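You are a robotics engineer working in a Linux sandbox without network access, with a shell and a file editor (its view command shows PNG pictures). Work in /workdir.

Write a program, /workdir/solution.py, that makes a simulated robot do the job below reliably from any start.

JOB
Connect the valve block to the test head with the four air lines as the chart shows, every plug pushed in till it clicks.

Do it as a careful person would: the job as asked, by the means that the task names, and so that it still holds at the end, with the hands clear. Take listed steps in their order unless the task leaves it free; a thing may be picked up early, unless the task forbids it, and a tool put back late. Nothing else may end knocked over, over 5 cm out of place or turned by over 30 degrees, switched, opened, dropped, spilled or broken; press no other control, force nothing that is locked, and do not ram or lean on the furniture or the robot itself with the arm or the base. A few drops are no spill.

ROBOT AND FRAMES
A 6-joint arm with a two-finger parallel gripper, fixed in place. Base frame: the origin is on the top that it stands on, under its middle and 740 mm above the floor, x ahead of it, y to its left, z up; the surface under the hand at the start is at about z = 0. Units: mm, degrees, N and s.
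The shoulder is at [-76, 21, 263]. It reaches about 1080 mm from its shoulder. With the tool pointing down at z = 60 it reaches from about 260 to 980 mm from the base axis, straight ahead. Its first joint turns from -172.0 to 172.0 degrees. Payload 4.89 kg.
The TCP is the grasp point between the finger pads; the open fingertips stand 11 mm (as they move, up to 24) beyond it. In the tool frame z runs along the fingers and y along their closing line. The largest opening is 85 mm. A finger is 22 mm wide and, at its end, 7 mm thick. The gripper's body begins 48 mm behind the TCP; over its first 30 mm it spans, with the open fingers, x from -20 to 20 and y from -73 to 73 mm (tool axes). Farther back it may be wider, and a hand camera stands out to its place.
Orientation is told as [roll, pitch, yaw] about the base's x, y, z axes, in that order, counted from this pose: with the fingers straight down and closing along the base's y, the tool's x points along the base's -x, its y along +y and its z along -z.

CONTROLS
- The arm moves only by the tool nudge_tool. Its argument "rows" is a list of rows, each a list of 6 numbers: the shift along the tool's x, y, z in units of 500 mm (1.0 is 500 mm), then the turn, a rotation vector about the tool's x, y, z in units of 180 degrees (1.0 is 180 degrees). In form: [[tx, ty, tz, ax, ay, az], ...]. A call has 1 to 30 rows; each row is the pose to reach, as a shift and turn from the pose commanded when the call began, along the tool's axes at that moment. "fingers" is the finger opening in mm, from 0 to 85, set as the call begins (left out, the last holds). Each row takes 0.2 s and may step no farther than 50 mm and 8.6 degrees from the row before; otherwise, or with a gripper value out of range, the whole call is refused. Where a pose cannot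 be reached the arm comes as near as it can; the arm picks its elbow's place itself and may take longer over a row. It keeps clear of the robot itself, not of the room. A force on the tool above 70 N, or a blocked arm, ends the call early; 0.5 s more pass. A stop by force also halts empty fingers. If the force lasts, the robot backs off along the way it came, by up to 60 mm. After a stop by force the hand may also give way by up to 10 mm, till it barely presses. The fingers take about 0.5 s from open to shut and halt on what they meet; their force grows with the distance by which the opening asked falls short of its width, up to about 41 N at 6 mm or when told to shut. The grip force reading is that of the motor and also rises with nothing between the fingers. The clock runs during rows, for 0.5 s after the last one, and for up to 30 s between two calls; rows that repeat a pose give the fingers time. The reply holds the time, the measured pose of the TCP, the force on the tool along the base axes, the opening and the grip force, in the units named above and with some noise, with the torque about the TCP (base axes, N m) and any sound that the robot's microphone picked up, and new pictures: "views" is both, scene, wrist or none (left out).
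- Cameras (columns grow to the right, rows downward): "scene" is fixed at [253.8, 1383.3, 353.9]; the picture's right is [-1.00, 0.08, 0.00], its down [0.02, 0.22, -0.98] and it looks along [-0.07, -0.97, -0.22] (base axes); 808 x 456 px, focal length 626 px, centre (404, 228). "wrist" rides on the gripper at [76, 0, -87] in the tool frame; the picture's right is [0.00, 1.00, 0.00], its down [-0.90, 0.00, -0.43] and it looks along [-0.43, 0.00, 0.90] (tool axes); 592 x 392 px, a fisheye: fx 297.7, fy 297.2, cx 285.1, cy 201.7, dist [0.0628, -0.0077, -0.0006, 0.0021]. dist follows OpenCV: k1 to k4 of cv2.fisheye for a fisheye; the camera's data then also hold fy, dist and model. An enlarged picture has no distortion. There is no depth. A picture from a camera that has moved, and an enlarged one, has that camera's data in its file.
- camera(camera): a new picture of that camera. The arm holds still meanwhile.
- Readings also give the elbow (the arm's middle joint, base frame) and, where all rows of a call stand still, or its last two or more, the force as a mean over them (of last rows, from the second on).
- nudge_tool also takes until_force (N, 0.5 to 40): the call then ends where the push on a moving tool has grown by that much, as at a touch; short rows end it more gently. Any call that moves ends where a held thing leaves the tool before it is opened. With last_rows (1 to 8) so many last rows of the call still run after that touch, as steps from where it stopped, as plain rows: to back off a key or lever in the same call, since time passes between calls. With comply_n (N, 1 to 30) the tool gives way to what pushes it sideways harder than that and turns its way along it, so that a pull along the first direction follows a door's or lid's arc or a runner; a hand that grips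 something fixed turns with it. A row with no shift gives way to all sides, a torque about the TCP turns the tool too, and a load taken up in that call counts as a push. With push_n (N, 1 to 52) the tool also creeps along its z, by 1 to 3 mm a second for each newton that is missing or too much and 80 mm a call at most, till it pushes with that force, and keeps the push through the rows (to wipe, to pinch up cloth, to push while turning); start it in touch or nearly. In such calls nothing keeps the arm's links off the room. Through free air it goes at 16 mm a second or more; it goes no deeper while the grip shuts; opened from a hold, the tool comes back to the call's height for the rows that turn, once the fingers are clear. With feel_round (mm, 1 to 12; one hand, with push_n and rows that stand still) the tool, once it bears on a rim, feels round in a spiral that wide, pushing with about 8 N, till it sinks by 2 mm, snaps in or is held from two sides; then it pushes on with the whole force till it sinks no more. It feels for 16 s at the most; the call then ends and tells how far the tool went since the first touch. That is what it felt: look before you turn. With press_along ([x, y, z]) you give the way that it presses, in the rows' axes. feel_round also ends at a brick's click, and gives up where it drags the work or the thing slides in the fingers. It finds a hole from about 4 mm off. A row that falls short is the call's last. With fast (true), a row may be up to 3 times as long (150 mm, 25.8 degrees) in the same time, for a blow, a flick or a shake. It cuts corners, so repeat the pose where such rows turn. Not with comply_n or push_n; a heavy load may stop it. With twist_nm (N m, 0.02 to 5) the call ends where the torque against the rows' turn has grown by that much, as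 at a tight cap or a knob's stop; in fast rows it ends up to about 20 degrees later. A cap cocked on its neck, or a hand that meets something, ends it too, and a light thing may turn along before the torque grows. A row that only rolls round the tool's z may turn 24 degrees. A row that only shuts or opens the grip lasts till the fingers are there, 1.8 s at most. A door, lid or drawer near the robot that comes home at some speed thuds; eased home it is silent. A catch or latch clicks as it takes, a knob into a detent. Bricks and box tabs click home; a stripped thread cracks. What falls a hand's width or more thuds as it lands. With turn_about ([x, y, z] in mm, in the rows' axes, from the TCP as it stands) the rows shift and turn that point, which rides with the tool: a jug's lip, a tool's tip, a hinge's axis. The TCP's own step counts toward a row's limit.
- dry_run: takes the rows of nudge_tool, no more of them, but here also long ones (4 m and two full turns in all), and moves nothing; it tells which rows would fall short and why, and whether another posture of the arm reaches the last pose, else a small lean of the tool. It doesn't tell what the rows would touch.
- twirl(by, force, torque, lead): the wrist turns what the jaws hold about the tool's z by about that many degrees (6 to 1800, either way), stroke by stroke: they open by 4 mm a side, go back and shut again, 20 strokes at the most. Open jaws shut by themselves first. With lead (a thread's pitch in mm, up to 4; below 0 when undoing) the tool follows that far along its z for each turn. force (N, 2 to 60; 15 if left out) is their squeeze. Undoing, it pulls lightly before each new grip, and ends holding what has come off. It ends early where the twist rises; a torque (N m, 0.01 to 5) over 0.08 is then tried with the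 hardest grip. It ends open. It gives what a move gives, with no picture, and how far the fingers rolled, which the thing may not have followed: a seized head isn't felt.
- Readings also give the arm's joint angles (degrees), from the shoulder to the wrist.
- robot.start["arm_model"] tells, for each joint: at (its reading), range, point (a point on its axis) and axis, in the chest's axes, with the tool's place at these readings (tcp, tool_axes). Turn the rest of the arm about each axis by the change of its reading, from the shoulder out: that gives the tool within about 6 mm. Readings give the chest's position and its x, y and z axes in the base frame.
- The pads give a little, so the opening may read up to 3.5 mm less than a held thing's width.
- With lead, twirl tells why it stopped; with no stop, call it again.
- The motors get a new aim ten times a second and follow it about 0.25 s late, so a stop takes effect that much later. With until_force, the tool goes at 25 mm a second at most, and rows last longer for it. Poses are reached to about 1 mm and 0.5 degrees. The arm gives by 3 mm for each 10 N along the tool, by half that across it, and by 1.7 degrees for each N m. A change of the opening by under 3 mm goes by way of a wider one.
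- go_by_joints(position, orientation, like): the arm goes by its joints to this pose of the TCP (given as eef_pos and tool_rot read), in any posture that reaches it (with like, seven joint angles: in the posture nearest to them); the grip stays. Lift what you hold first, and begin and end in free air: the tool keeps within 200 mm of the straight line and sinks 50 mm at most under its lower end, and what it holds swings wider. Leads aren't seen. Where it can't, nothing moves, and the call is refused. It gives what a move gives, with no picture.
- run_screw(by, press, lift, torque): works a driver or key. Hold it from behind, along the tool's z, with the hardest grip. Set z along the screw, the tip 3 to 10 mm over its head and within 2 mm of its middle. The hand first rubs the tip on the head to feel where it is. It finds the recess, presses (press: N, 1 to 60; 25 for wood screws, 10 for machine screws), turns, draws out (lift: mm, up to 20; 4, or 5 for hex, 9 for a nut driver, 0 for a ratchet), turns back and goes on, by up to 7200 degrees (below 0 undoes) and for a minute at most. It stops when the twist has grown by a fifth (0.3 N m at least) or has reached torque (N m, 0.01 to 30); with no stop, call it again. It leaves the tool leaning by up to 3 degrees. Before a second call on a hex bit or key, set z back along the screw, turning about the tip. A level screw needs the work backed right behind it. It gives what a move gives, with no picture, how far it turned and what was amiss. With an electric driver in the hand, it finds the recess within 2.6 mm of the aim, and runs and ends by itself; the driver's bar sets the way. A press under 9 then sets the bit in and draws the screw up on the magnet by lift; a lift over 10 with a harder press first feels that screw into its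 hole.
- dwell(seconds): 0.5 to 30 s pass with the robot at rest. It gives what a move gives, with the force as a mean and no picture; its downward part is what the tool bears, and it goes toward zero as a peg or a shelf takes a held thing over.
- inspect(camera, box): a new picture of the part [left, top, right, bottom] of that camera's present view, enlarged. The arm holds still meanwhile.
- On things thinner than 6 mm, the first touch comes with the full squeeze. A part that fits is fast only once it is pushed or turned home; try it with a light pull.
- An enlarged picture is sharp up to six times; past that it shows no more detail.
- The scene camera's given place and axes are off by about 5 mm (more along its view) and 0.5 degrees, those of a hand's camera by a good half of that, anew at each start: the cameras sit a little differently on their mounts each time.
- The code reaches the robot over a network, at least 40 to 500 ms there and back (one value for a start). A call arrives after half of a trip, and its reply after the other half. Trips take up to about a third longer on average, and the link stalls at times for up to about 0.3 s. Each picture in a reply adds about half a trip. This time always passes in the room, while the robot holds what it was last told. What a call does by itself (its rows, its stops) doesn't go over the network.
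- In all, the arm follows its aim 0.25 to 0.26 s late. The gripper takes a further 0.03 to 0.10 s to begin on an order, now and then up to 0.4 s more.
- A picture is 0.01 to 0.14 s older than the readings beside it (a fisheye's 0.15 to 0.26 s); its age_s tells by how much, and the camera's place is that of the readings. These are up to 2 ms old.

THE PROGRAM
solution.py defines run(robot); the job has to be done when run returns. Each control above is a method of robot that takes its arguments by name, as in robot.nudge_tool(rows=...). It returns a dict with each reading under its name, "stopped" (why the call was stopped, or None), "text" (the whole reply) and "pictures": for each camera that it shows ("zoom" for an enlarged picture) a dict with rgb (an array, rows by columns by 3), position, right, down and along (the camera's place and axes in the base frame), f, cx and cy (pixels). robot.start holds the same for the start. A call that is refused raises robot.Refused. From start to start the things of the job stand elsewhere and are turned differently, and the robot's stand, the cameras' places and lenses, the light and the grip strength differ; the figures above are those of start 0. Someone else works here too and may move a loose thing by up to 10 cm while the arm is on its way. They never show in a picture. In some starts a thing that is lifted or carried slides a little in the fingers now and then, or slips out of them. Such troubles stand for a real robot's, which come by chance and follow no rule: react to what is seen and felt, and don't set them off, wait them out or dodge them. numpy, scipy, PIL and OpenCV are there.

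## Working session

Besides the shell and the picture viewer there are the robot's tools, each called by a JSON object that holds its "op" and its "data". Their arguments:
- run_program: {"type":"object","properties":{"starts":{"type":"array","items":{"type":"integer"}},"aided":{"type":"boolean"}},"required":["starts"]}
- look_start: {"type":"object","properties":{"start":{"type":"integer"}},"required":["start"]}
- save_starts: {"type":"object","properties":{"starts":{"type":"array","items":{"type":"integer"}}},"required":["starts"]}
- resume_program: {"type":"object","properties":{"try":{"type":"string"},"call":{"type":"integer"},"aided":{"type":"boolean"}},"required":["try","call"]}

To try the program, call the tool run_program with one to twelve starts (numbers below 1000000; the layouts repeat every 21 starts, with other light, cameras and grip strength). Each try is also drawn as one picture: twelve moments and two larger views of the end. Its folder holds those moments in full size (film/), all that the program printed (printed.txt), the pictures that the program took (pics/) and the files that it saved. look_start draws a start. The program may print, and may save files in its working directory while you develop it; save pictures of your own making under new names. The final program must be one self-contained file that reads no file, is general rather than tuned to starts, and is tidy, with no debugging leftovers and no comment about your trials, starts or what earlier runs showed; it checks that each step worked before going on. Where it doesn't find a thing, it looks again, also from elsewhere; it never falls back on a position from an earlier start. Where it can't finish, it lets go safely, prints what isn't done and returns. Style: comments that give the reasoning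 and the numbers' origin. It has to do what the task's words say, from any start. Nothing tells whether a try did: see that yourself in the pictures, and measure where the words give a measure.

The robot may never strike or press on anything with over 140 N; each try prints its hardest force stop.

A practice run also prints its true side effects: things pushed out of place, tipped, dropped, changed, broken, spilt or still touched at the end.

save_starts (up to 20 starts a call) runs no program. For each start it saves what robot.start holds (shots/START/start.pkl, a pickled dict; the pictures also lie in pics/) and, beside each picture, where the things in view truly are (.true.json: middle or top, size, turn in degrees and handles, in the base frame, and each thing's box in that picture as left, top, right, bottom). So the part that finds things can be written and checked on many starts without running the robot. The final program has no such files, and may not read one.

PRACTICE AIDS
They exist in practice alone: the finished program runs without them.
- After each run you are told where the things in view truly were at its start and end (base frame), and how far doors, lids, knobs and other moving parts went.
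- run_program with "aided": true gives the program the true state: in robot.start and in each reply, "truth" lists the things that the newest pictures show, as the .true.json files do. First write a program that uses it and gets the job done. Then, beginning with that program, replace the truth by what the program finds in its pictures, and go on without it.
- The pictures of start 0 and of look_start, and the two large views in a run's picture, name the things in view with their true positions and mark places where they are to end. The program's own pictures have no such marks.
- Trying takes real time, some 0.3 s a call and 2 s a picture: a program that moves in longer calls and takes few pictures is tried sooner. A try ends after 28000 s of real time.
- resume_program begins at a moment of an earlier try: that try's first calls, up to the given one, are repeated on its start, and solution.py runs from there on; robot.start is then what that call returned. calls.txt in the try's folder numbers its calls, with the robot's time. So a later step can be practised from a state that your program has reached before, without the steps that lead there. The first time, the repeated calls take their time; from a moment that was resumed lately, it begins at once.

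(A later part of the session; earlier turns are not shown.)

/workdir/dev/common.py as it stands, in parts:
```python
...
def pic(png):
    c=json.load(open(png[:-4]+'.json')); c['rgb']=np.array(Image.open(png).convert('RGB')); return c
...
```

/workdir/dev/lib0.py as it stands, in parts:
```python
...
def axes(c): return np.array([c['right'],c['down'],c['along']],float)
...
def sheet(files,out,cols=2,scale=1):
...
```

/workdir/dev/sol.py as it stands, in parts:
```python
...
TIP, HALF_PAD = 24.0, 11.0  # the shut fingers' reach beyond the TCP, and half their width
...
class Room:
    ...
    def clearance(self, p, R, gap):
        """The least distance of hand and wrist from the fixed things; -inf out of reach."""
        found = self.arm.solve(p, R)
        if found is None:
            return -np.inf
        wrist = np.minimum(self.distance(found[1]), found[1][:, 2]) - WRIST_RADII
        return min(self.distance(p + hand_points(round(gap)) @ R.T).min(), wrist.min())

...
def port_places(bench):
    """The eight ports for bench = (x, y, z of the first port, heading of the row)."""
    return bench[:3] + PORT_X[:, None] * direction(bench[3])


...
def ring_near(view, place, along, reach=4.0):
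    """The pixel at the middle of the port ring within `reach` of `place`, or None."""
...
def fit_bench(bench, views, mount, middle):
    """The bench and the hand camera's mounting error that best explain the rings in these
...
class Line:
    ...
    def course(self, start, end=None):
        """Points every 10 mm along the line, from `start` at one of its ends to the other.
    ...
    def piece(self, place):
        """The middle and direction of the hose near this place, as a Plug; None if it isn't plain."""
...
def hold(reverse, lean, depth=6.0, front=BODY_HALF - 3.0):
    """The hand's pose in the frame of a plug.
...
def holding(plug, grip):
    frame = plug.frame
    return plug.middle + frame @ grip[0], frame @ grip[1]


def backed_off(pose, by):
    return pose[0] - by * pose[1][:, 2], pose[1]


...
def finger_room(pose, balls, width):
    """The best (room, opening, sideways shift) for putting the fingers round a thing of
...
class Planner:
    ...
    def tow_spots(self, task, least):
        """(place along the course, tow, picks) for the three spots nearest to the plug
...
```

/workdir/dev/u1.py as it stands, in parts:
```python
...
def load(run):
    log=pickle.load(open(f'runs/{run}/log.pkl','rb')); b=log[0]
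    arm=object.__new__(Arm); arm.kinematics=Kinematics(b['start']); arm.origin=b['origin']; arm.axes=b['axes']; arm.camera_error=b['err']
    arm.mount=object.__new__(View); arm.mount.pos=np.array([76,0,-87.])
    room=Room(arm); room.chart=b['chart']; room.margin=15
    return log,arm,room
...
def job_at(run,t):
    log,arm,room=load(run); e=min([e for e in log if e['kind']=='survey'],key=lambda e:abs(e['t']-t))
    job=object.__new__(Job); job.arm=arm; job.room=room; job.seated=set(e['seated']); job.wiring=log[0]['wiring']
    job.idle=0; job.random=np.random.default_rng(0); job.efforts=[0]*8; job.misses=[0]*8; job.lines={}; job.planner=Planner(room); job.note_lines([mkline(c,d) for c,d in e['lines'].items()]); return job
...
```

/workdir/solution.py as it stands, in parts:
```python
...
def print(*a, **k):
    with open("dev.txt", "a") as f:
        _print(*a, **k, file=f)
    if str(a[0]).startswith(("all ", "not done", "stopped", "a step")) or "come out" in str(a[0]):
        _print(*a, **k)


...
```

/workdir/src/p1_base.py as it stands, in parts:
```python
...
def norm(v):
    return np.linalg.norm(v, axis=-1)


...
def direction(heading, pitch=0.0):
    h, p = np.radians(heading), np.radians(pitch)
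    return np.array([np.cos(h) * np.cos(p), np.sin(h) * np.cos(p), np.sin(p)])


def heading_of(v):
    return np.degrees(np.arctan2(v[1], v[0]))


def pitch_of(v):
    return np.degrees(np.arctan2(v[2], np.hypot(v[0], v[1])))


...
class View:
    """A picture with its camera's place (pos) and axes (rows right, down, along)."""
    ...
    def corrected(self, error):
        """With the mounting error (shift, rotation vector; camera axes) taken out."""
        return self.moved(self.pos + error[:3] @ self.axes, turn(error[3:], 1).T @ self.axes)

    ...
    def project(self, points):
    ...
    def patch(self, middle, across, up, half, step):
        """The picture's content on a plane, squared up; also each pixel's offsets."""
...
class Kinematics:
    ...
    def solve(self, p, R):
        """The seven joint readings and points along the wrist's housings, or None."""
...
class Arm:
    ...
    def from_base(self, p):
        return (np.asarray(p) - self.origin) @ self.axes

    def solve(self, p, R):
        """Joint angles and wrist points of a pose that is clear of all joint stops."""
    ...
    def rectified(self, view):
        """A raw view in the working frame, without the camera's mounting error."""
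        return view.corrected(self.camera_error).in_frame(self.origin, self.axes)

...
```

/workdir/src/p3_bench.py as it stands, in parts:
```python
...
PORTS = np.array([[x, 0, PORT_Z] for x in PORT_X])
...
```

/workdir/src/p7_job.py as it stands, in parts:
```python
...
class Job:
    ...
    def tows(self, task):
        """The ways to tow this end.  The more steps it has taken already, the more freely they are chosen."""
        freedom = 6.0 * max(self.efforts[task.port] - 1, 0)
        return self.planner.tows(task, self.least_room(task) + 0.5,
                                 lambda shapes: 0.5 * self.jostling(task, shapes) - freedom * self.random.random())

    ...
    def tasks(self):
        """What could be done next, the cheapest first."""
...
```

View /workdir/runs/047_start234/film.png

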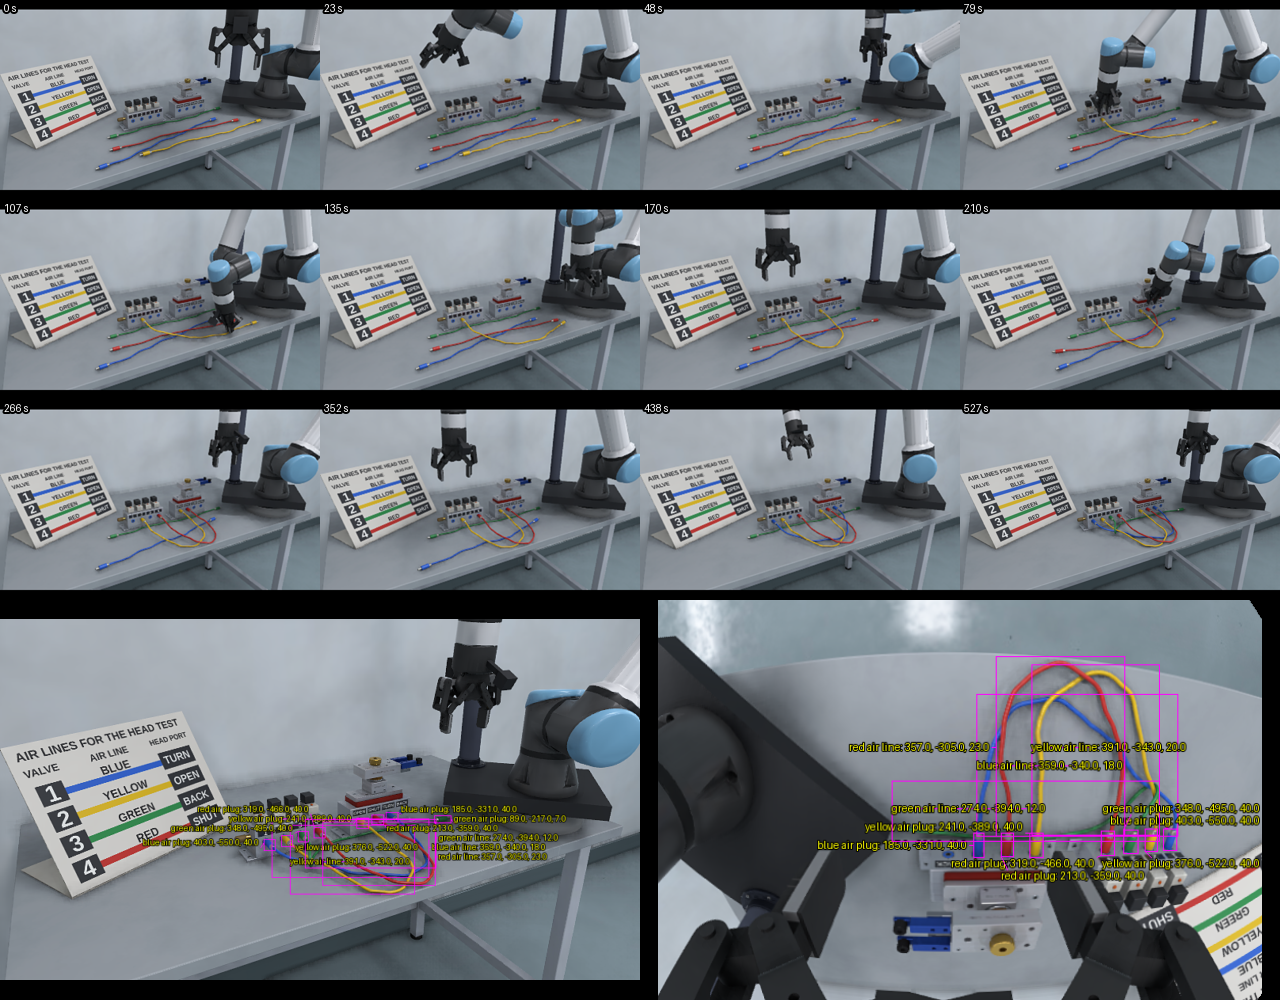

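View /workdir/dev/a.png

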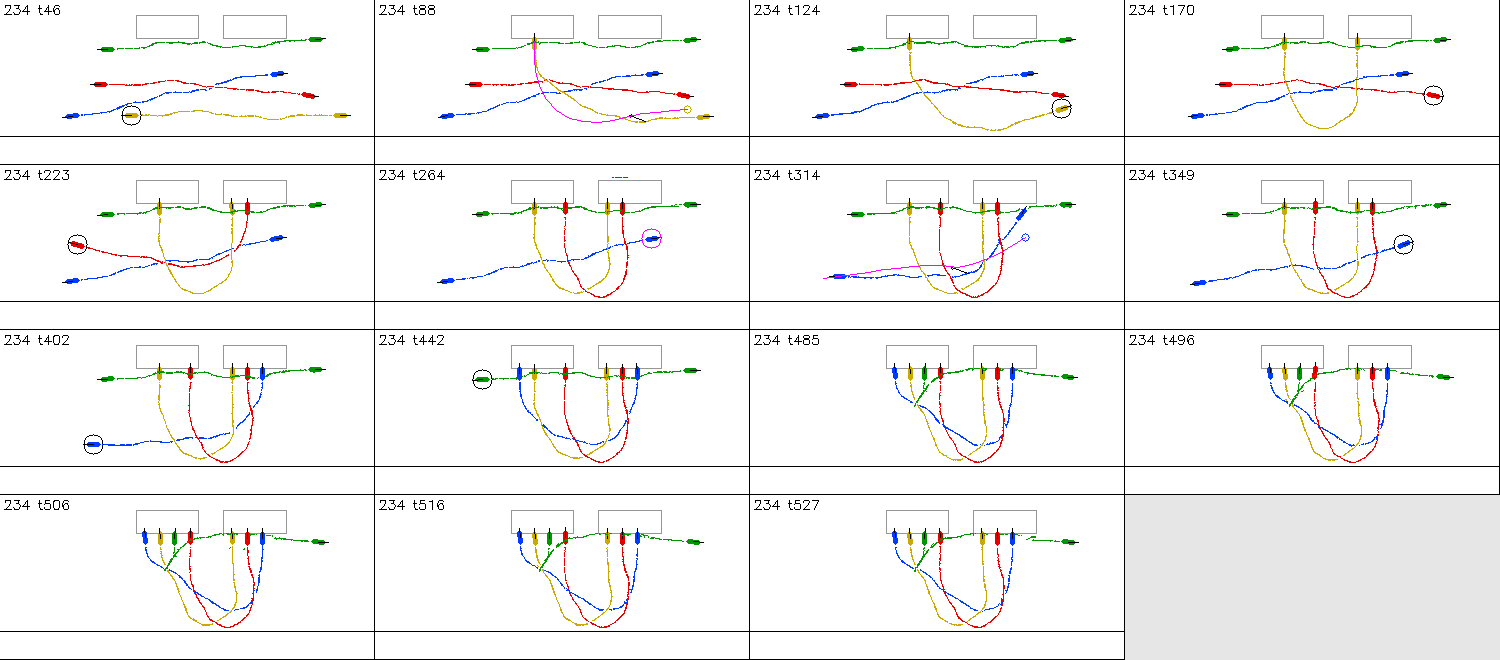

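```bash
cd /workdir && cat dev/common.py; cat > dev/w1.py <<'E'
from u1 import *
np.set_printoptions(precision=0,suppress=True,linewidth=170)
job=job_at('047_start234',485); arm,room,pl=job.arm,job.room,job.planner
print('shoulder',arm.from_base(arm.kinematics.shoulder))
T=job.tasks()[0]
print(T.course[::2])
for least in (0,-4,-8):
    print(least,[(k,t.thing.middle,len(p)) for k,t,p in pl.tow_spots(T,least)])
others, whole = room.balls(but='green'), T.line.balls()
for k in (0,*range(3,52,2)):
    if k: thing,width=T.line.piece(T.course[k]),7; own = whole[norm(whole[:, :3] - T.course[max(k - 4,0):k + 5, None]).min(0) > 9]
    else: thing,width=T.plug,14; own=T.line.balls(but=thing)
    if thing is None: print(k,None); continue
    balls=np.concatenate([others,own]); out=[]
    for lean in (0,22,-22,40,-40):
      for rev in (False,True):
        pose=holding(thing,hold(rev,lean,3,HALF_PAD+8*np.sin(np.radians(lean))))
        out.append('  --  ' if arm.solve(*pose) is None else f"{finger_room(pose,balls,width)[0]:3.0f}/{min(room.clearance(*backed_off(pose,b),15) for b in (0,20,45)):<3.0f}")
    print(k,thing.middle,round(heading_of(thing.axis)),round(pitch_of(thing.axis)),*out)
E
python dev/w1.py
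```

```text
import sys, pickle, glob, json, importlib.util
import numpy as np, cv2
from PIL import Image
from lib0 import sheet
src=''.join(open(f).read() for f in sorted(glob.glob('/workdir/src/p[0-9]*.py')))
open('/workdir/dev/sol.py','w').write(src)
from sol import *
def mk(d):
    v=object.__new__(View); v.__dict__.update(d); return v
def pic(png):
    c=json.load(open(png[:-4]+'.json')); c['rgb']=np.array(Image.open(png).convert('RGB')); return c
def survey(s):
    d=pickle.load(open(sorted(glob.glob(f'/workdir/runs/01[123]_start{s}/survey.pkl'))[-1],'rb'))
    d['views']=[mk(v) for v in d['views']]; d['labels']=[(mk(a),mk(b)) for a,b in d['labels']]
    d['chart']=mk(d['chart']); d['chartzoom']=mk(d['chartzoom'])
    class R: start=dict(d['start'],pictures={'wrist':{'position':None}})
    arm=object.__new__(Arm); arm.kinematics=Kinematics(d['start']); arm.origin=d['origin']; arm.axes=d['axes']; arm.camera_place=np.array([76,0,-87.]); d['arm']=arm
    T={}
    for t in d['truth']:
        if 'plug' in t['name']: T[(t['name'].split()[0],tuple(t['centre']))]=arm.from_base(t['centre'])
    d['plugs']=[(k[0],p) for k,p in T.items()]
    return d
shoulder [ 633. -157.  263.]
[[457. -24.   7.]
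 [442. -23.   8.]
 [427. -22.   8.]
 [413. -21.   9.]
 [398. -19.   9.]
 [383. -17.   8.]
 [369. -15.   7.]
 [354. -13.   6.]
 [340. -10.   4.]
 [326.  -6.   4.]
 [311.  -5.   4.]
 [296.  -5.   4.]
 [282.  -4.   4.]
 [267.  -2.   3.]
 [252.  -2.   3.]
 [237.  -1.   3.]
 [223.  -0.   4.]
 [208.  -2.   4.]
 [193.  -4.   5.]
 [179.  -7.   6.]
 [165. -10.   6.]
 [150. -12.   6.]
 [136. -15.   5.]
 [122. -20.   4.]
 [110. -28.   6.]
 [102. -30.  16.]
 [ 93. -24.  26.]
 [ 84. -17.  36.]]
0 []
-4 []
-8 []
0 [457. -24.   7.] -5 0   --     --    12/-13  12/-13   --     --    -8/-13  12/-13   --     --  
3 [424. -21.   8.] -5 -1   --     --    12/-15  12/-15   --     --    -1/-18  12/-18   --     --  
5 [421. -21.   8.] -5 -3   --     --    12/-16  12/-16   --     --     2/-16  12/-16   --     --  
7 [401. -20.   9.] -5 -4   --     --    12/-15  12/-15   --     --    -2/-19  12/-19   --     --  
9 [390. -19.  10.] -8 0   --     --    12/-15  12/-15   --     --    -0/-22  12/-22   --     --  
11 [374. -16.   9.] -8 3   9/-14   9/-14   9/-24   9/-24   --     --   -10/-29   8/-29   --     --  
13 [359. -14.   9.] -5 1  -4/-24  -4/-24  -4/-28  -4/-28   --     --    -8/-29  -3/-29   --     --  
15 [348. -13.   8.] -17 16  -5/-27  -5/-27 -10/-25 -10/-25  -4/-21  -4/-21 -13/-29 -13/-29   --     --  
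17 [332.  -8.   4.] -17 0  -2/-27  -2/-27 -11/-23 -11/-23   --     --   -11/-28 -11/-28   --     --  
19 [328.  -7.   4.] -13 0  -5/-25  -5/-25 -12/-23 -13/-23   --     --   -12/-27 -14/-27   --     --  
21 None
23 None
25 None
27 None
29 None
31 [236.  -3.   4.] -10 0 -12/-23 -14/-23 -11/-21 -13/-21  -6/-26  -6/-26  -7/-24  -7/-22 -11/-inf -11/-inf
33 [208.  -2.   4.] 6 0   2/-16   2/-16   2/-9   11/-9   -9/-25  -9/-25 -11/-14  -5/-14 -12/-27 -13/-27
35 [198.  -3.   4.] 5 0  10/-6   10/-12   5/-5    6/-5   -4/-23  -4/-23  -5/-11  -4/-11  -8/-25  -8/-25
37 [186.  -5.   6.] 15 -9  10/-11  10/-15  12/-4   12/-8   -4/-17  -4/-27   3/-12   2/-12 -13/-42 -13/-42
39 [169. -10.   8.] 13 -6  12/0    12/-12  12/-13  12/-13  12/-17  12/-21   1/-22   1/-22  -4/-25  -4/-29
41 [157. -12.   8.] 7 7  11/-14  11/-14  -7/-22  -7/-22  12/-3   12/-12 -13/-25 -13/-25  12/-28   7/-28
43 [144. -13.   6.] 6 11  -2/-24  -2/-24 -12/-24 -11/-24   8/-10   8/-10 -16/-25 -12/-25  12/-36  12/-36
45 [130. -16.   4.] 18 0 -12/-23 -12/-23 -16/-23 -15/-23  -2/-23  -2/-23 -11/-24 -13/-24   5/-48   3/-48
47 [114. -25.   4.] 38 0 -11/-17 -13/-17 -10/-10 -10/-10 -15/-25 -13/-25 -10/-7  -10/-7  -13/-24 -10/-24
49 [106. -31.   4.] 39 0 -11/-16 -11/-16  -6/-9   -6/-9  -10/-22 -15/-22 -10/0   -10/0   -14/-25 -13/-25
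51 None
```

```bash
cd /workdir && grep -v "^the \|lean" runs/047_start213/dev.txt | cut -c1-150; python dev/show.py 047_start213 044_start150; cat > dev/w2.py <<'E'
from u1 import *
np.set_printoptions(precision=0,suppress=True,linewidth=170)
for t in (46,442):
    job=job_at('047_start234',t); arm,room,pl=job.arm,job.room,job.planner
    T=[t for t in job.tasks() if t.port==7][0]
    print(t,[(t.line.colour,t.port,round(c)) for c,t in job.dev_costs])
    print([(k,t.thing.middle,len(p)) for k,t,p in pl.tow_spots(T,0)])
    for tow,pick in itertools.islice(job.tows(T),4): print(tow.thing.middle,tow.shift,tow.spin,round(tow.score),tow.partial,tow.after[0])
E
python dev/w2.py
```

```text
bench [ 396.6 -558.9    0. ] 135.1 [ -1.65   0.3  -10.38   0.26   0.27   0.06] {'r': (3, 5), 'g': (2, 7), 'y': (1, 4), 'b': (0, 6)}
     t 40 heard None stop out of reach, approached as far as the arm can F (1 -0 0) at (465 -62 260) gap 85.2
  t42 connect yellow 1 (-35 -203 7) 180 -> True
     at (399 -233 200)     grip -> None 0 []
  t80 connect yellow 4 (484 -208 7) 3 -> None
     by (333 -219 4) w 7.0 shift (-34 29) 0 lift 35 score -16 True
     t 101 heard None stop stopped in row 1: the force on the tool changed by as much a F (-0 -1 2) at (325 -221 27) gap 5.0
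  t89 tow yellow 4 (484 -208 7) seen -> True
     by (346 -224 4) w 7.0 shift (-8 44) -30 lift 35 score -12 True
     t 135 heard None stop stopped in row 4: the force on the tool changed by as much a F (-0 1 1) at (340 -228 27) gap 19.5
  t118 tow yellow 4 (434 -195 4) seen -> True
     by (312 -216 4) w 7.0 shift (-22 39) -30 lift 35 score -6 True
  t153 tow yellow 4 (431 -164 7) seen -> True
  t194 connect yellow 4 (423 -184 7) 24 -> True
     at (451 -218 189)     grip -> None 3 [(38, np.float64(12.0), 26.0)]
  t241 connect red 5 (431 -127 7) -1 -> None
     by (385 -126 4) w 7.0 shift (-125 0) -60 lift 38 score 26 True
     t 268 heard None stop stopped in row 4: the force on the tool changed by as much a F (-1 0 1) at (378 -128 26) gap 19.3
  t253 tow red 5 (431 -127 7) seen -> True
  t288 connect blue 6 (349 -95 7) 4 -> True
  t328 connect blue 0 (-146 -197 7) -177 -> True
  t374 connect red 5 (348 -151 7) -5 -> True
  t413 connect red 3 (-186 -136 8) 170 -> True
  t453 connect green 2 (-98 -30 7) -177 -> True
     by (172 -67 4) w 7.0 shift (-169 -62) -60 lift 39 score -30 True
  t508 tow green 7 (517 -2 11) unseen -> True
     at (367 -51 198)     grip -> None 2 [(-34, np.float64(12.0), 26.0)]
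  t547 connect green 7 (442 -123 7) 7 -> None
     by (117 -146 43) w 7.0 shift (-117 43) -60 lift 35 score 7 True
  t555 tow green 7 (442 -123 7) seen -> True
  t596 connect green 7 (412 -138 7) 3 -> True
all four lines are connected as the chart shows
46 [('yellow', 1, 66), ('yellow', 4, 183), ('blue', 6, 189), ('red', 5, 217), ('blue', 0, 270), ('red', 3, 465), ('green', 7, 522), ('green', 2, 572)]
[(49, array([-41., -27.,   4.]), 2), (55, array([-97., -30.,   7.]), 20)]
[-41. -27.   4.] [-40. -69.   0.] -60 -67 True [385. -12.   7.]
[-41. -27.   4.] [-138. -116.    0.] -30 -69 True [296. -35.   7.]
[-41. -27.   4.] [-61. -51.   0.] -60 -73 True [369. -16.   7.]
[-97. -30.   7.] [-96. -80.   0.] -60 -74 True [319. -27.   7.]
442 [('green', 7, 207), ('green', 2, 94)]
[(49, array([-39., -28.,   4.]), 2), (55, array([-97., -31.,   7.]), 20)]
[-39. -28.   4.] [ -63. -108.    0.] -60 -63 True [355. -25.   7.]
[-39. -28.   4.] [ -90. -156.    0.] -30 -63 True [330. -31.   7.]
[-39. -28.   4.] [ -22. -123.    0.] -30 -64 True [402.  -8.   7.]
[-97. -31.   7.] [ -63. -108.    0.] -60 -65 True [345. -23.   7.]
```

View /workdir/dev/a.png

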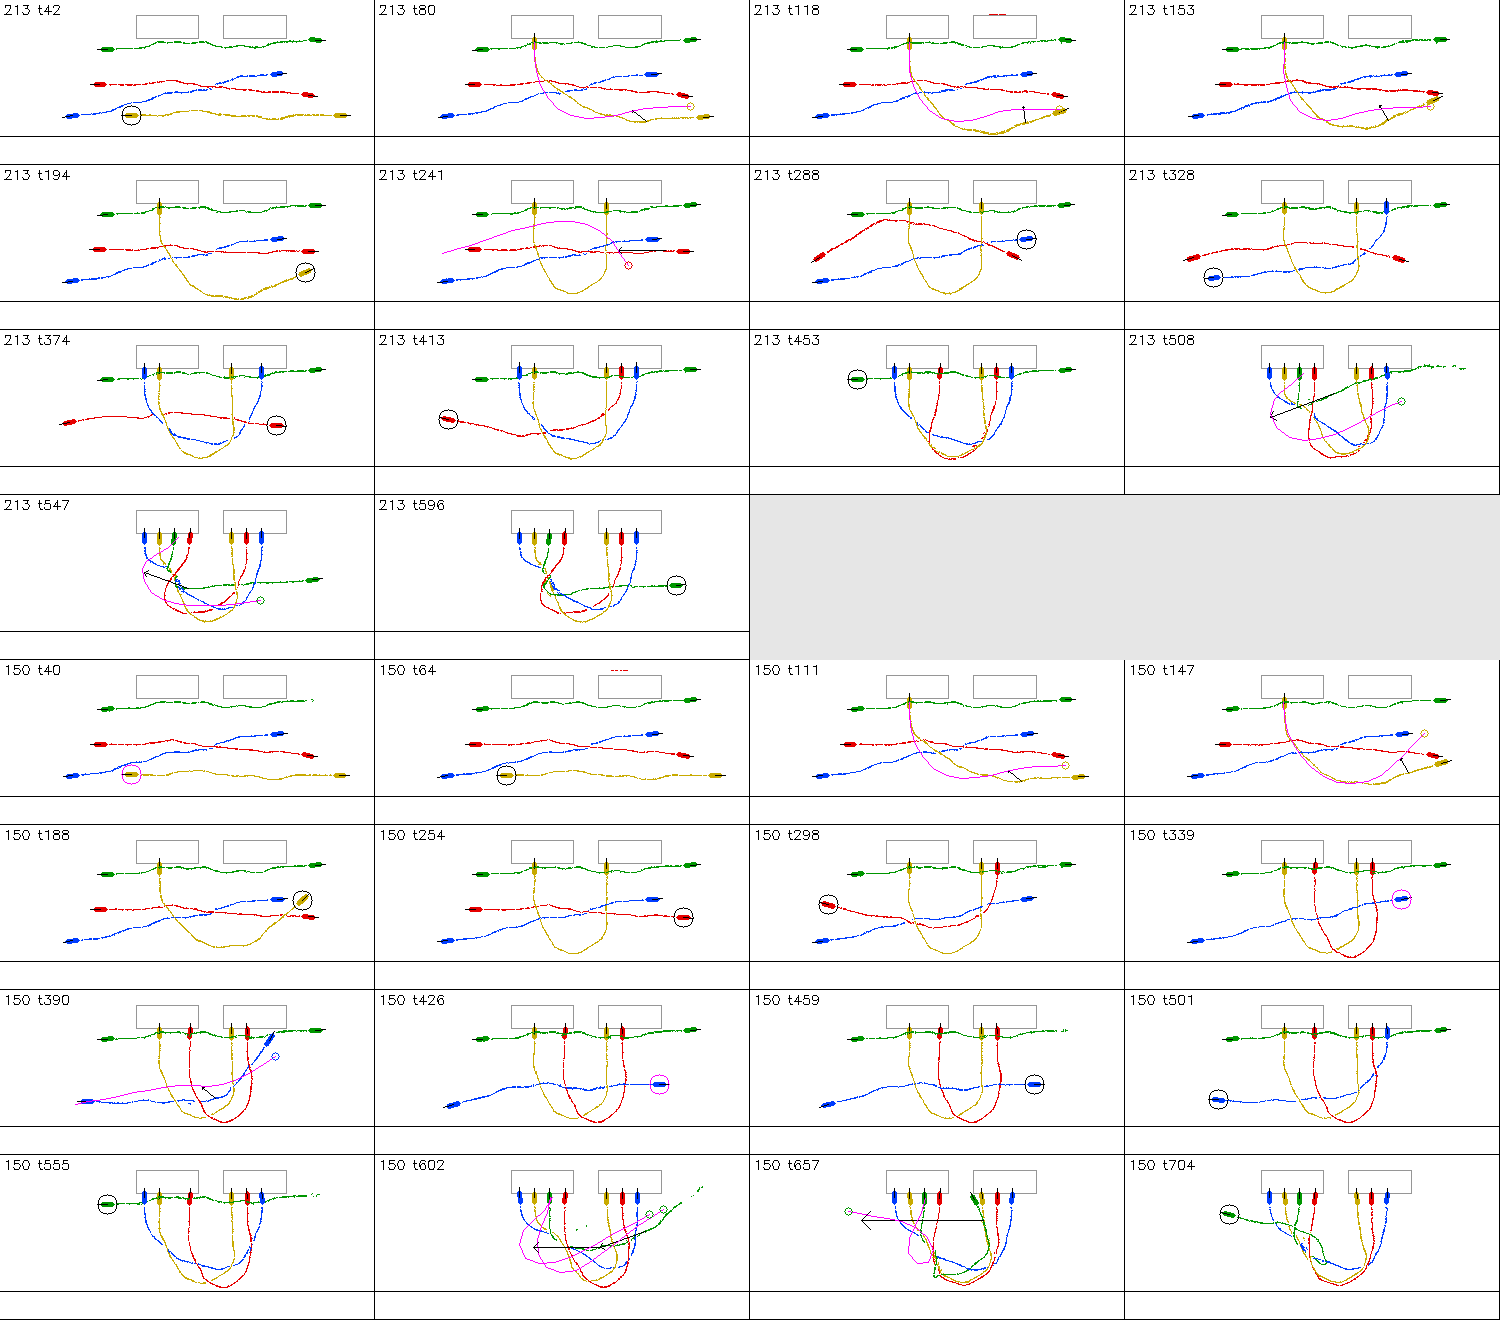

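```bash
cd /workdir && grep -v "^the \|lean\|heard None stop stopped" runs/047_start211/dev.txt | cut -c1-150; python dev/show.py 047_start211 047_start219
```

```text
bench [574.5 136.    0. ] -179.85 [ 0.37  3.43 -0.04 -0.24  0.23 -0.48] {'r': (3, 5), 'g': (2, 7), 'y': (1, 4), 'b': (0, 6)}
  t40 connect yellow 4 (377 -153 7) -8 -> True
  t102 connect yellow 1 (-210 -160 8) 170 -> True
     by (354 -119 4) w 7.0 shift (-34 -29) -30 lift 36 score 25 True
  t154 tow blue 6 (504 -117 1) seen -> True
  t196 connect blue 6 (457 -208 7) -27 -> True
     by (-70 -95 4) w 7.0 shift (8 -44) 0 lift 35 score 34 True
  t255 tow blue 0 (-138 -95 7) seen -> True
  t318 connect blue 0 (-131 -135 7) 174 -> True
     by (199 -74 4) w 7.0 shift (0 0) -60 lift 36 score 21 True
     gap 2.7 for 7.0
     at (201 -75 72)     grip -> False 1 [(0, np.float64(2.6), 19.0)]
  t365 tow green 7 (349 -56 3) seen -> False
     gap 0.1 for 14.0
     gap 0.1 for 14.0
  t402 connect red 3 (-21 -110 7) 173 -> False
     by (173 -75 4) w 7.0 shift (-8 -44) -30 lift 35 score 28 True
     gap 0.0 for 7.0
     at (166 -74 75)     grip -> False 1 [(-1, np.float64(12.0), 19.0)]
  t484 tow green 7 (348 -60 3) seen -> False
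  t537 connect red 5 (469 -113 8) 39 -> True
     by (198 -84 4) w 7.0 shift (-8 -44) -30 lift 36 score 23 True
  t600 tow green 7 (344 -60 3) seen -> True
     by (197 -240 4) w 7.0 shift (-90 156) 0 lift 45 score 18 True
  t636 tow red 3 (43 -57 7) seen -> True
     by (142 -211 14) w 7.0 shift (-40 69) 60 lift 37 score 10 True
  t678 tow red 3 (24 -27 10) seen -> True
     by (54 -220 9) w 7.0 shift (-8 44) 60 lift 48 score 29 True
  t723 tow red 3 (49 -41 12) seen -> True
     by (36 -193 14) w 7.0 shift (42 15) 60 lift 49 score 27 True
  t760 tow red 3 (64 -23 12) seen -> True
     by (89 -208 12) w 7.0 shift (14 79) 60 lift 45 score 31 True
     at (56 -265 99)     grip -> None 0 []
     by (39 -191 17) w 7.0 shift (-40 69) 30 lift 40 score 28 True
  t797 tow red 3 (60 -27 11) seen -> True
     by (64 -63 16) w 7.0 shift (-180 0) -30 lift 35 score 27 True
  t852 tow red 3 (88 -22 7) seen -> True
  t903 connect green 2 (-206 -59 9) -179 -> True
  t954 connect red 3 (-9 -162 7) 74 -> True
     by (399 -175 4) w 7.0 shift (-45 0) -30 lift 35 score 42 True
     gap 3.5 for 7.0
     at (400 -177 74)     grip -> False 1 [(0, np.float64(12.0), 19.0)]
  t1006 tow green 7 (489 -157 2) seen -> False
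  t1044 connect green 7 (486 -156 7) 12 -> True
all four lines are connected as the chart shows
```

View /workdir/dev/a.png

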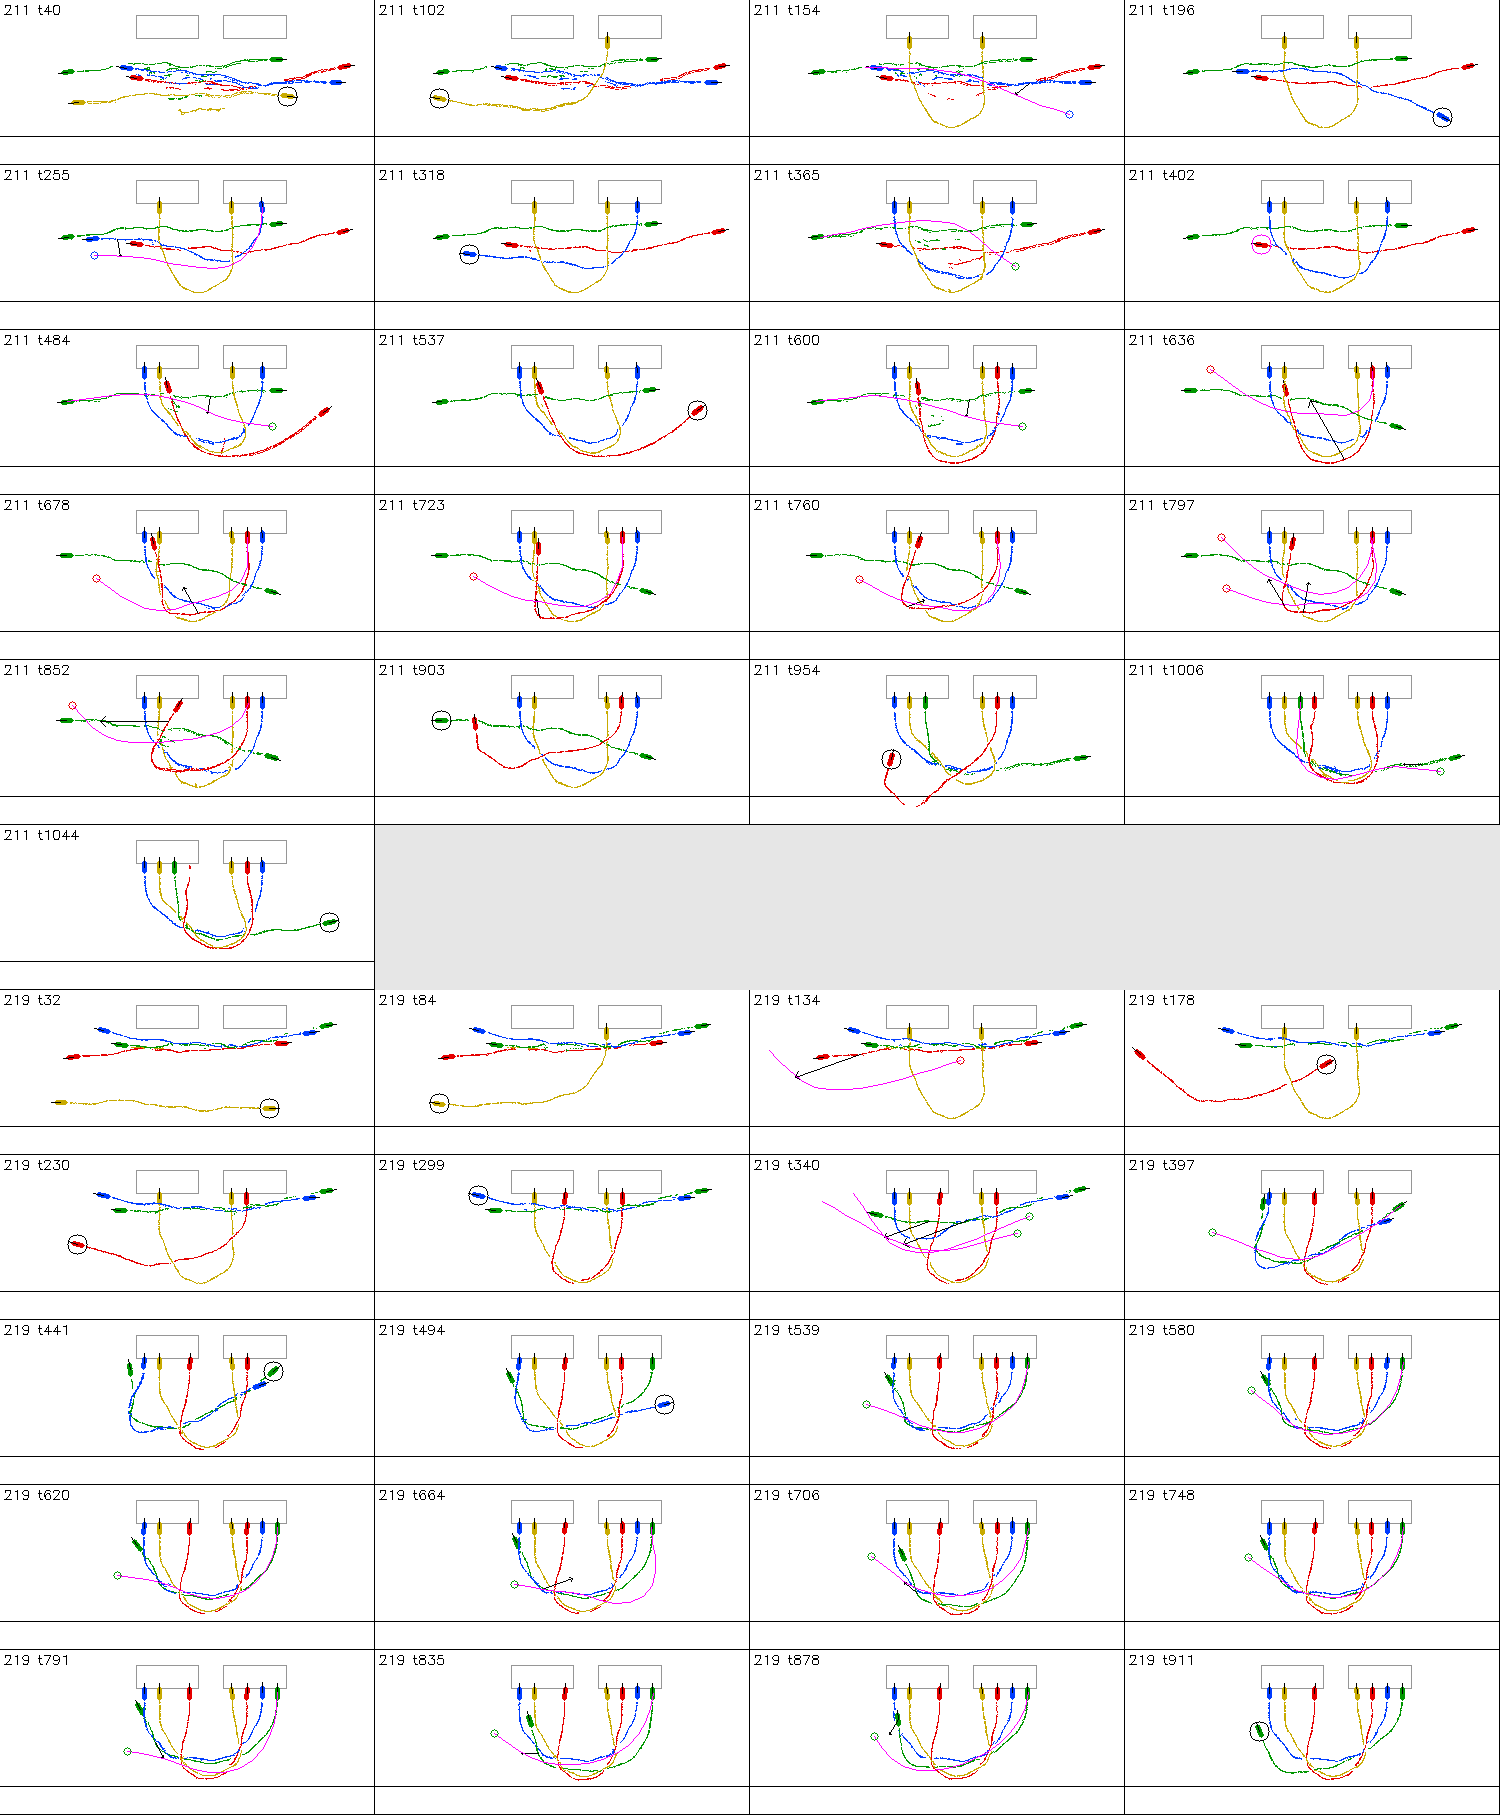

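```bash
cd /workdir && ls runs/047_start211/pics | head -60 | tr '\n' ' '; sed -n 20,36p runs/047_start211/calls.txt | tr '\n' ';'; cat runs/047_start211/pics/$(ls runs/047_start211/pics | grep wrist.json | sed -n 10p); cat dev/v2.py | head -40
```

```text
000_scene.json 000_scene.png 000_wrist.json 000_wrist.png 001_zoom.json 001_zoom.png 003_wrist.json 003_wrist.png 004_zoom.json 004_zoom.png 007_wrist.json 007_wrist.png 009_wrist.json 009_wrist.png 010_zoom.json 010_zoom.png 013_wrist.json 013_wrist.png 015_wrist.json 015_wrist.png 016_zoom.json 016_zoom.png 018_wrist.json 018_wrist.png 021_wrist.json 021_wrist.png 023_zoom.json 023_zoom.png 025_wrist.json 025_wrist.png 028_wrist.json 028_wrist.png 039_wrist.json 039_wrist.png 042_wrist.json 042_wrist.png 044_wrist.json 044_wrist.png 055_wrist.json 055_wrist.png 056_zoom.json 056_zoom.png 078_wrist.json 078_wrist.png 083_wrist.json 083_wrist.png 085_wrist.json 085_wrist.png 088_wrist.json 088_wrist.png 090_wrist.json 090_wrist.png 100_wrist.json 100_wrist.png 101_zoom.json 101_zoom.png 110_wrist.json 110_wrist.png 113_wrist.json 113_wrist.png 20 24.9 s dry_run;21 27.4 s nudge_tool;22 28.3 s dry_run;23 31.0 s nudge_tool;24 31.9 s dry_run;25 32.2 s dry_run;26 32.5 s dry_run;27 32.8 s dry_run;28 33.1 s dry_run;29 33.4 s dry_run;30 33.7 s dry_run;31 38.9 s nudge_tool;32 40.5 s nudge_tool;33 45.9 s dry_run;34 49.8 s nudge_tool;35 50.6 s dry_run;36 52.9 s nudge_tool;{"position": [444.5, 103.2, 418.1], "right": [1.0, 0.0004, -0.0007], "down": [0.0004, -1.0, -0.0078], "along": [-0.0007, 0.0078, -1.0], "f": 297.7, "cx": 285.1, "cy": 201.7, "fy": 297.2, "dist": [0.0628, -0.0077, -0.0006, 0.0021], "model": "fisheye", "age_s": 0.185}from u1 import *
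from q1 import base,draw_tow,top
np.set_printoptions(precision=0,suppress=True,linewidth=170)
ims=[]
for run,t in (('033_start38',58),('034_start17',53),('028_start38',58),('034_start17',112),('034_start38',118),('034_start38',162),('034_start38',209)):
    job=job_at(run,t); T=job.tasks(); im=base(job.room,job.lines)
    print(run,t,[(x.line.colour[0]+str(x.port),round(c)) for c,x in sorted(job.dev_costs,key=lambda p:p[0])][:5])
    task=T[0]
    if job.rough_pick(task): print('    connect',task.course[0]); cv2.circle(im,top(task.course[0]),12,(0,0,0))
    seen=set()
    for tw,_ in itertools.islice(job.tows(task),40):
        key=tuple(tw.thing.middle.round())
        if not seen: draw_tow(im,tw,task.line.colour)
        if key not in seen: seen.add(key); print('   ',tw.thing.middle,tw.shift,tw.spin,round(tw.score),tw.partial)
    ims.append(im)
sheet(ims,'dev/a.png',3)
```

```bash
cd /workdir && cat > dev/w3.py <<'E'
from u1 import *
np.set_printoptions(precision=1,suppress=True,linewidth=170)
run='047_start211'
log,arm,room=load(run)
ims=[];tops=[]
for n in sys.argv[1:]:
    c=pic(f'runs/{run}/pics/{n}_wrist.png'); v=arm.rectified(View(c))
    print(n,v.pos,v.axes[2],c['age_s'])
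    im=c['rgb'].copy()
    for p in v.project(PORTS): cv2.circle(im,tuple(int(a) for a in p),2,(255,0,255),-1)
    ims.append(im)
    tops.append(v.patch(np.array([175,-100,3.5]),X,Y,(443,195),1.5)[0].clip(0,255).astype(np.uint8))
sheet(ims+[cv2.resize(t,(592,392)) for t in tops],'dev/a.png',len(ims))
E
python dev/w3.py 025 028 039
```

```text
025 [ -34.4 -254.6  363.1] [-0.   0.5 -0.9] 0.186
028 [129.7  35.9 418.1] [-0. -0. -1.] 0.185
039 [ 345.4 -242.6  380.8] [ 0.   0.3 -1. ] 0.155
```

View /workdir/dev/a.png

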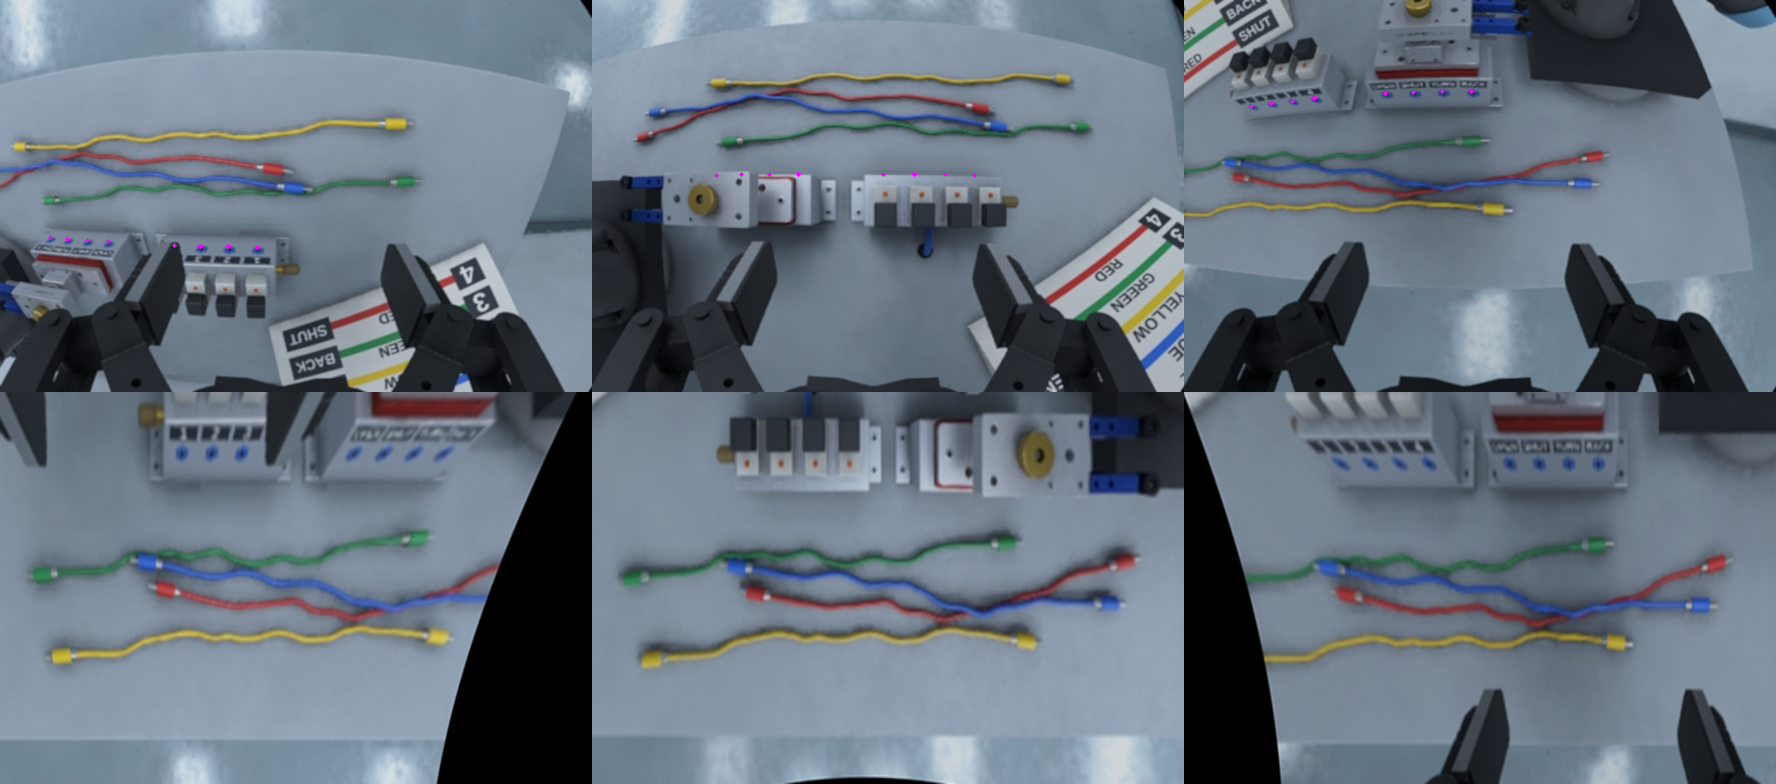

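```bash
cd /workdir && cat > dev/w4.py <<'E'
from u1 import *
np.set_printoptions(precision=2,suppress=True,linewidth=170)
for run in sys.argv[1:]:
    log,arm,room=load(run)
    names=sorted(glob.glob(f'runs/{run}/pics/*_wrist.png'))[1:40]
    views=[View(pic(n)) for n in names]
    bench=np.array([*arm.origin[:2],40,heading_of(arm.axes[:,0])])
    print(run,bench,arm.camera_error)
    for n,v in zip(names,views):
        w=v.corrected(arm.camera_error); out=[]
        for k,pl in enumerate(port_places(bench)):
            px=ring_near(w,pl,direction(bench[3]),6)
            if px is not None: out.append((px-w.project(pl)))
        r=arm.rectified(v)
        if out and len(sys.argv)==2: print(n[-13:-10],r.pos.round(),round(heading_of(-r.axes[1])),len(out),np.mean(out,0),np.std(out,0))
    b,e,m=fit_bench(bench,views,None,None); print('   all:',b,e,len(m),np.median(m).round(2))
E
python dev/w4.py 047_start211
```

```text
047_start211 [ 574.53  136.04   40.   -179.85] [ 0.37  3.43 -0.04 -0.24  0.23 -0.48]
003 [ 153. -355.  296.] -88 8 [0.03 2.06] [0.11 0.07]
007 [ 326. -233.  210.] -55 8 [-0.24  2.55] [0.08 0.35]
009 [ 290. -211.  185.] -89 8 [0.38 3.26] [0.18 0.24]
013 [ 188. -128.  274.] -90 6 [1.2  2.32] [0.44 0.46]
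015 [  58. -208.  181.] -89 8 [0.39 3.68] [0.04 0.26]
018 [  19. -227.  214.] -119 7 [0.64 3.24] [0.16 0.25]
039 [ 345. -243.  381.] 90 6 [0.99 1.07] [0.06 0.1 ]
042 [ 395. -215.  197.] -7 1 [-0.35  3.15] [0. 0.]
044 [ 411. -103.  198.] 32 4 [-1.02  3.26] [0.26 0.18]
078 [ 360. -239.  360.] 91 4 [1.29 1.1 ] [0.06 0.1 ]
085 [ -54. -235.  381.] -90 2 [0.44 2.29] [0.01 0.08]
100 [  40. -152.  122.] -89 2 [0.45 5.65] [0.21 0.38]
123 [ 345. -255.  399.] 90 4 [0.88 1.15] [0.03 0.07]
125 [ 331. -177.  193.] 142 1 [2.74 1.86] [0. 0.]
128 [242. -67. 197.] 142 2 [2.76 3.35] [0.1  0.24]
142 [ 330. -262.  374.] -89 4 [0.51 2.33] [0.17 0.04]
152 [ 504. -171.  198.] 13 2 [-0.3   2.61] [0.03 0.11]
161 [310. -39. 173.] 91 3 [0.51 1.94] [0.71 0.12]
178 [ 327. -233.  381.] -89 2 [0.23 2.29] [0.08 0.04]
186 [ -97. -150.  195.] 178 1 [3.5 3.9] [0. 0.]
209 [ 359. -262.  364.] -89 2 [0.14 2.1 ] [0.16 0.06]
   all: [ 574.    135.03   40.67 -179.97] [ 0.2   1.59  0.5  -0.15  0.11 -0.42] 101 0.36
```

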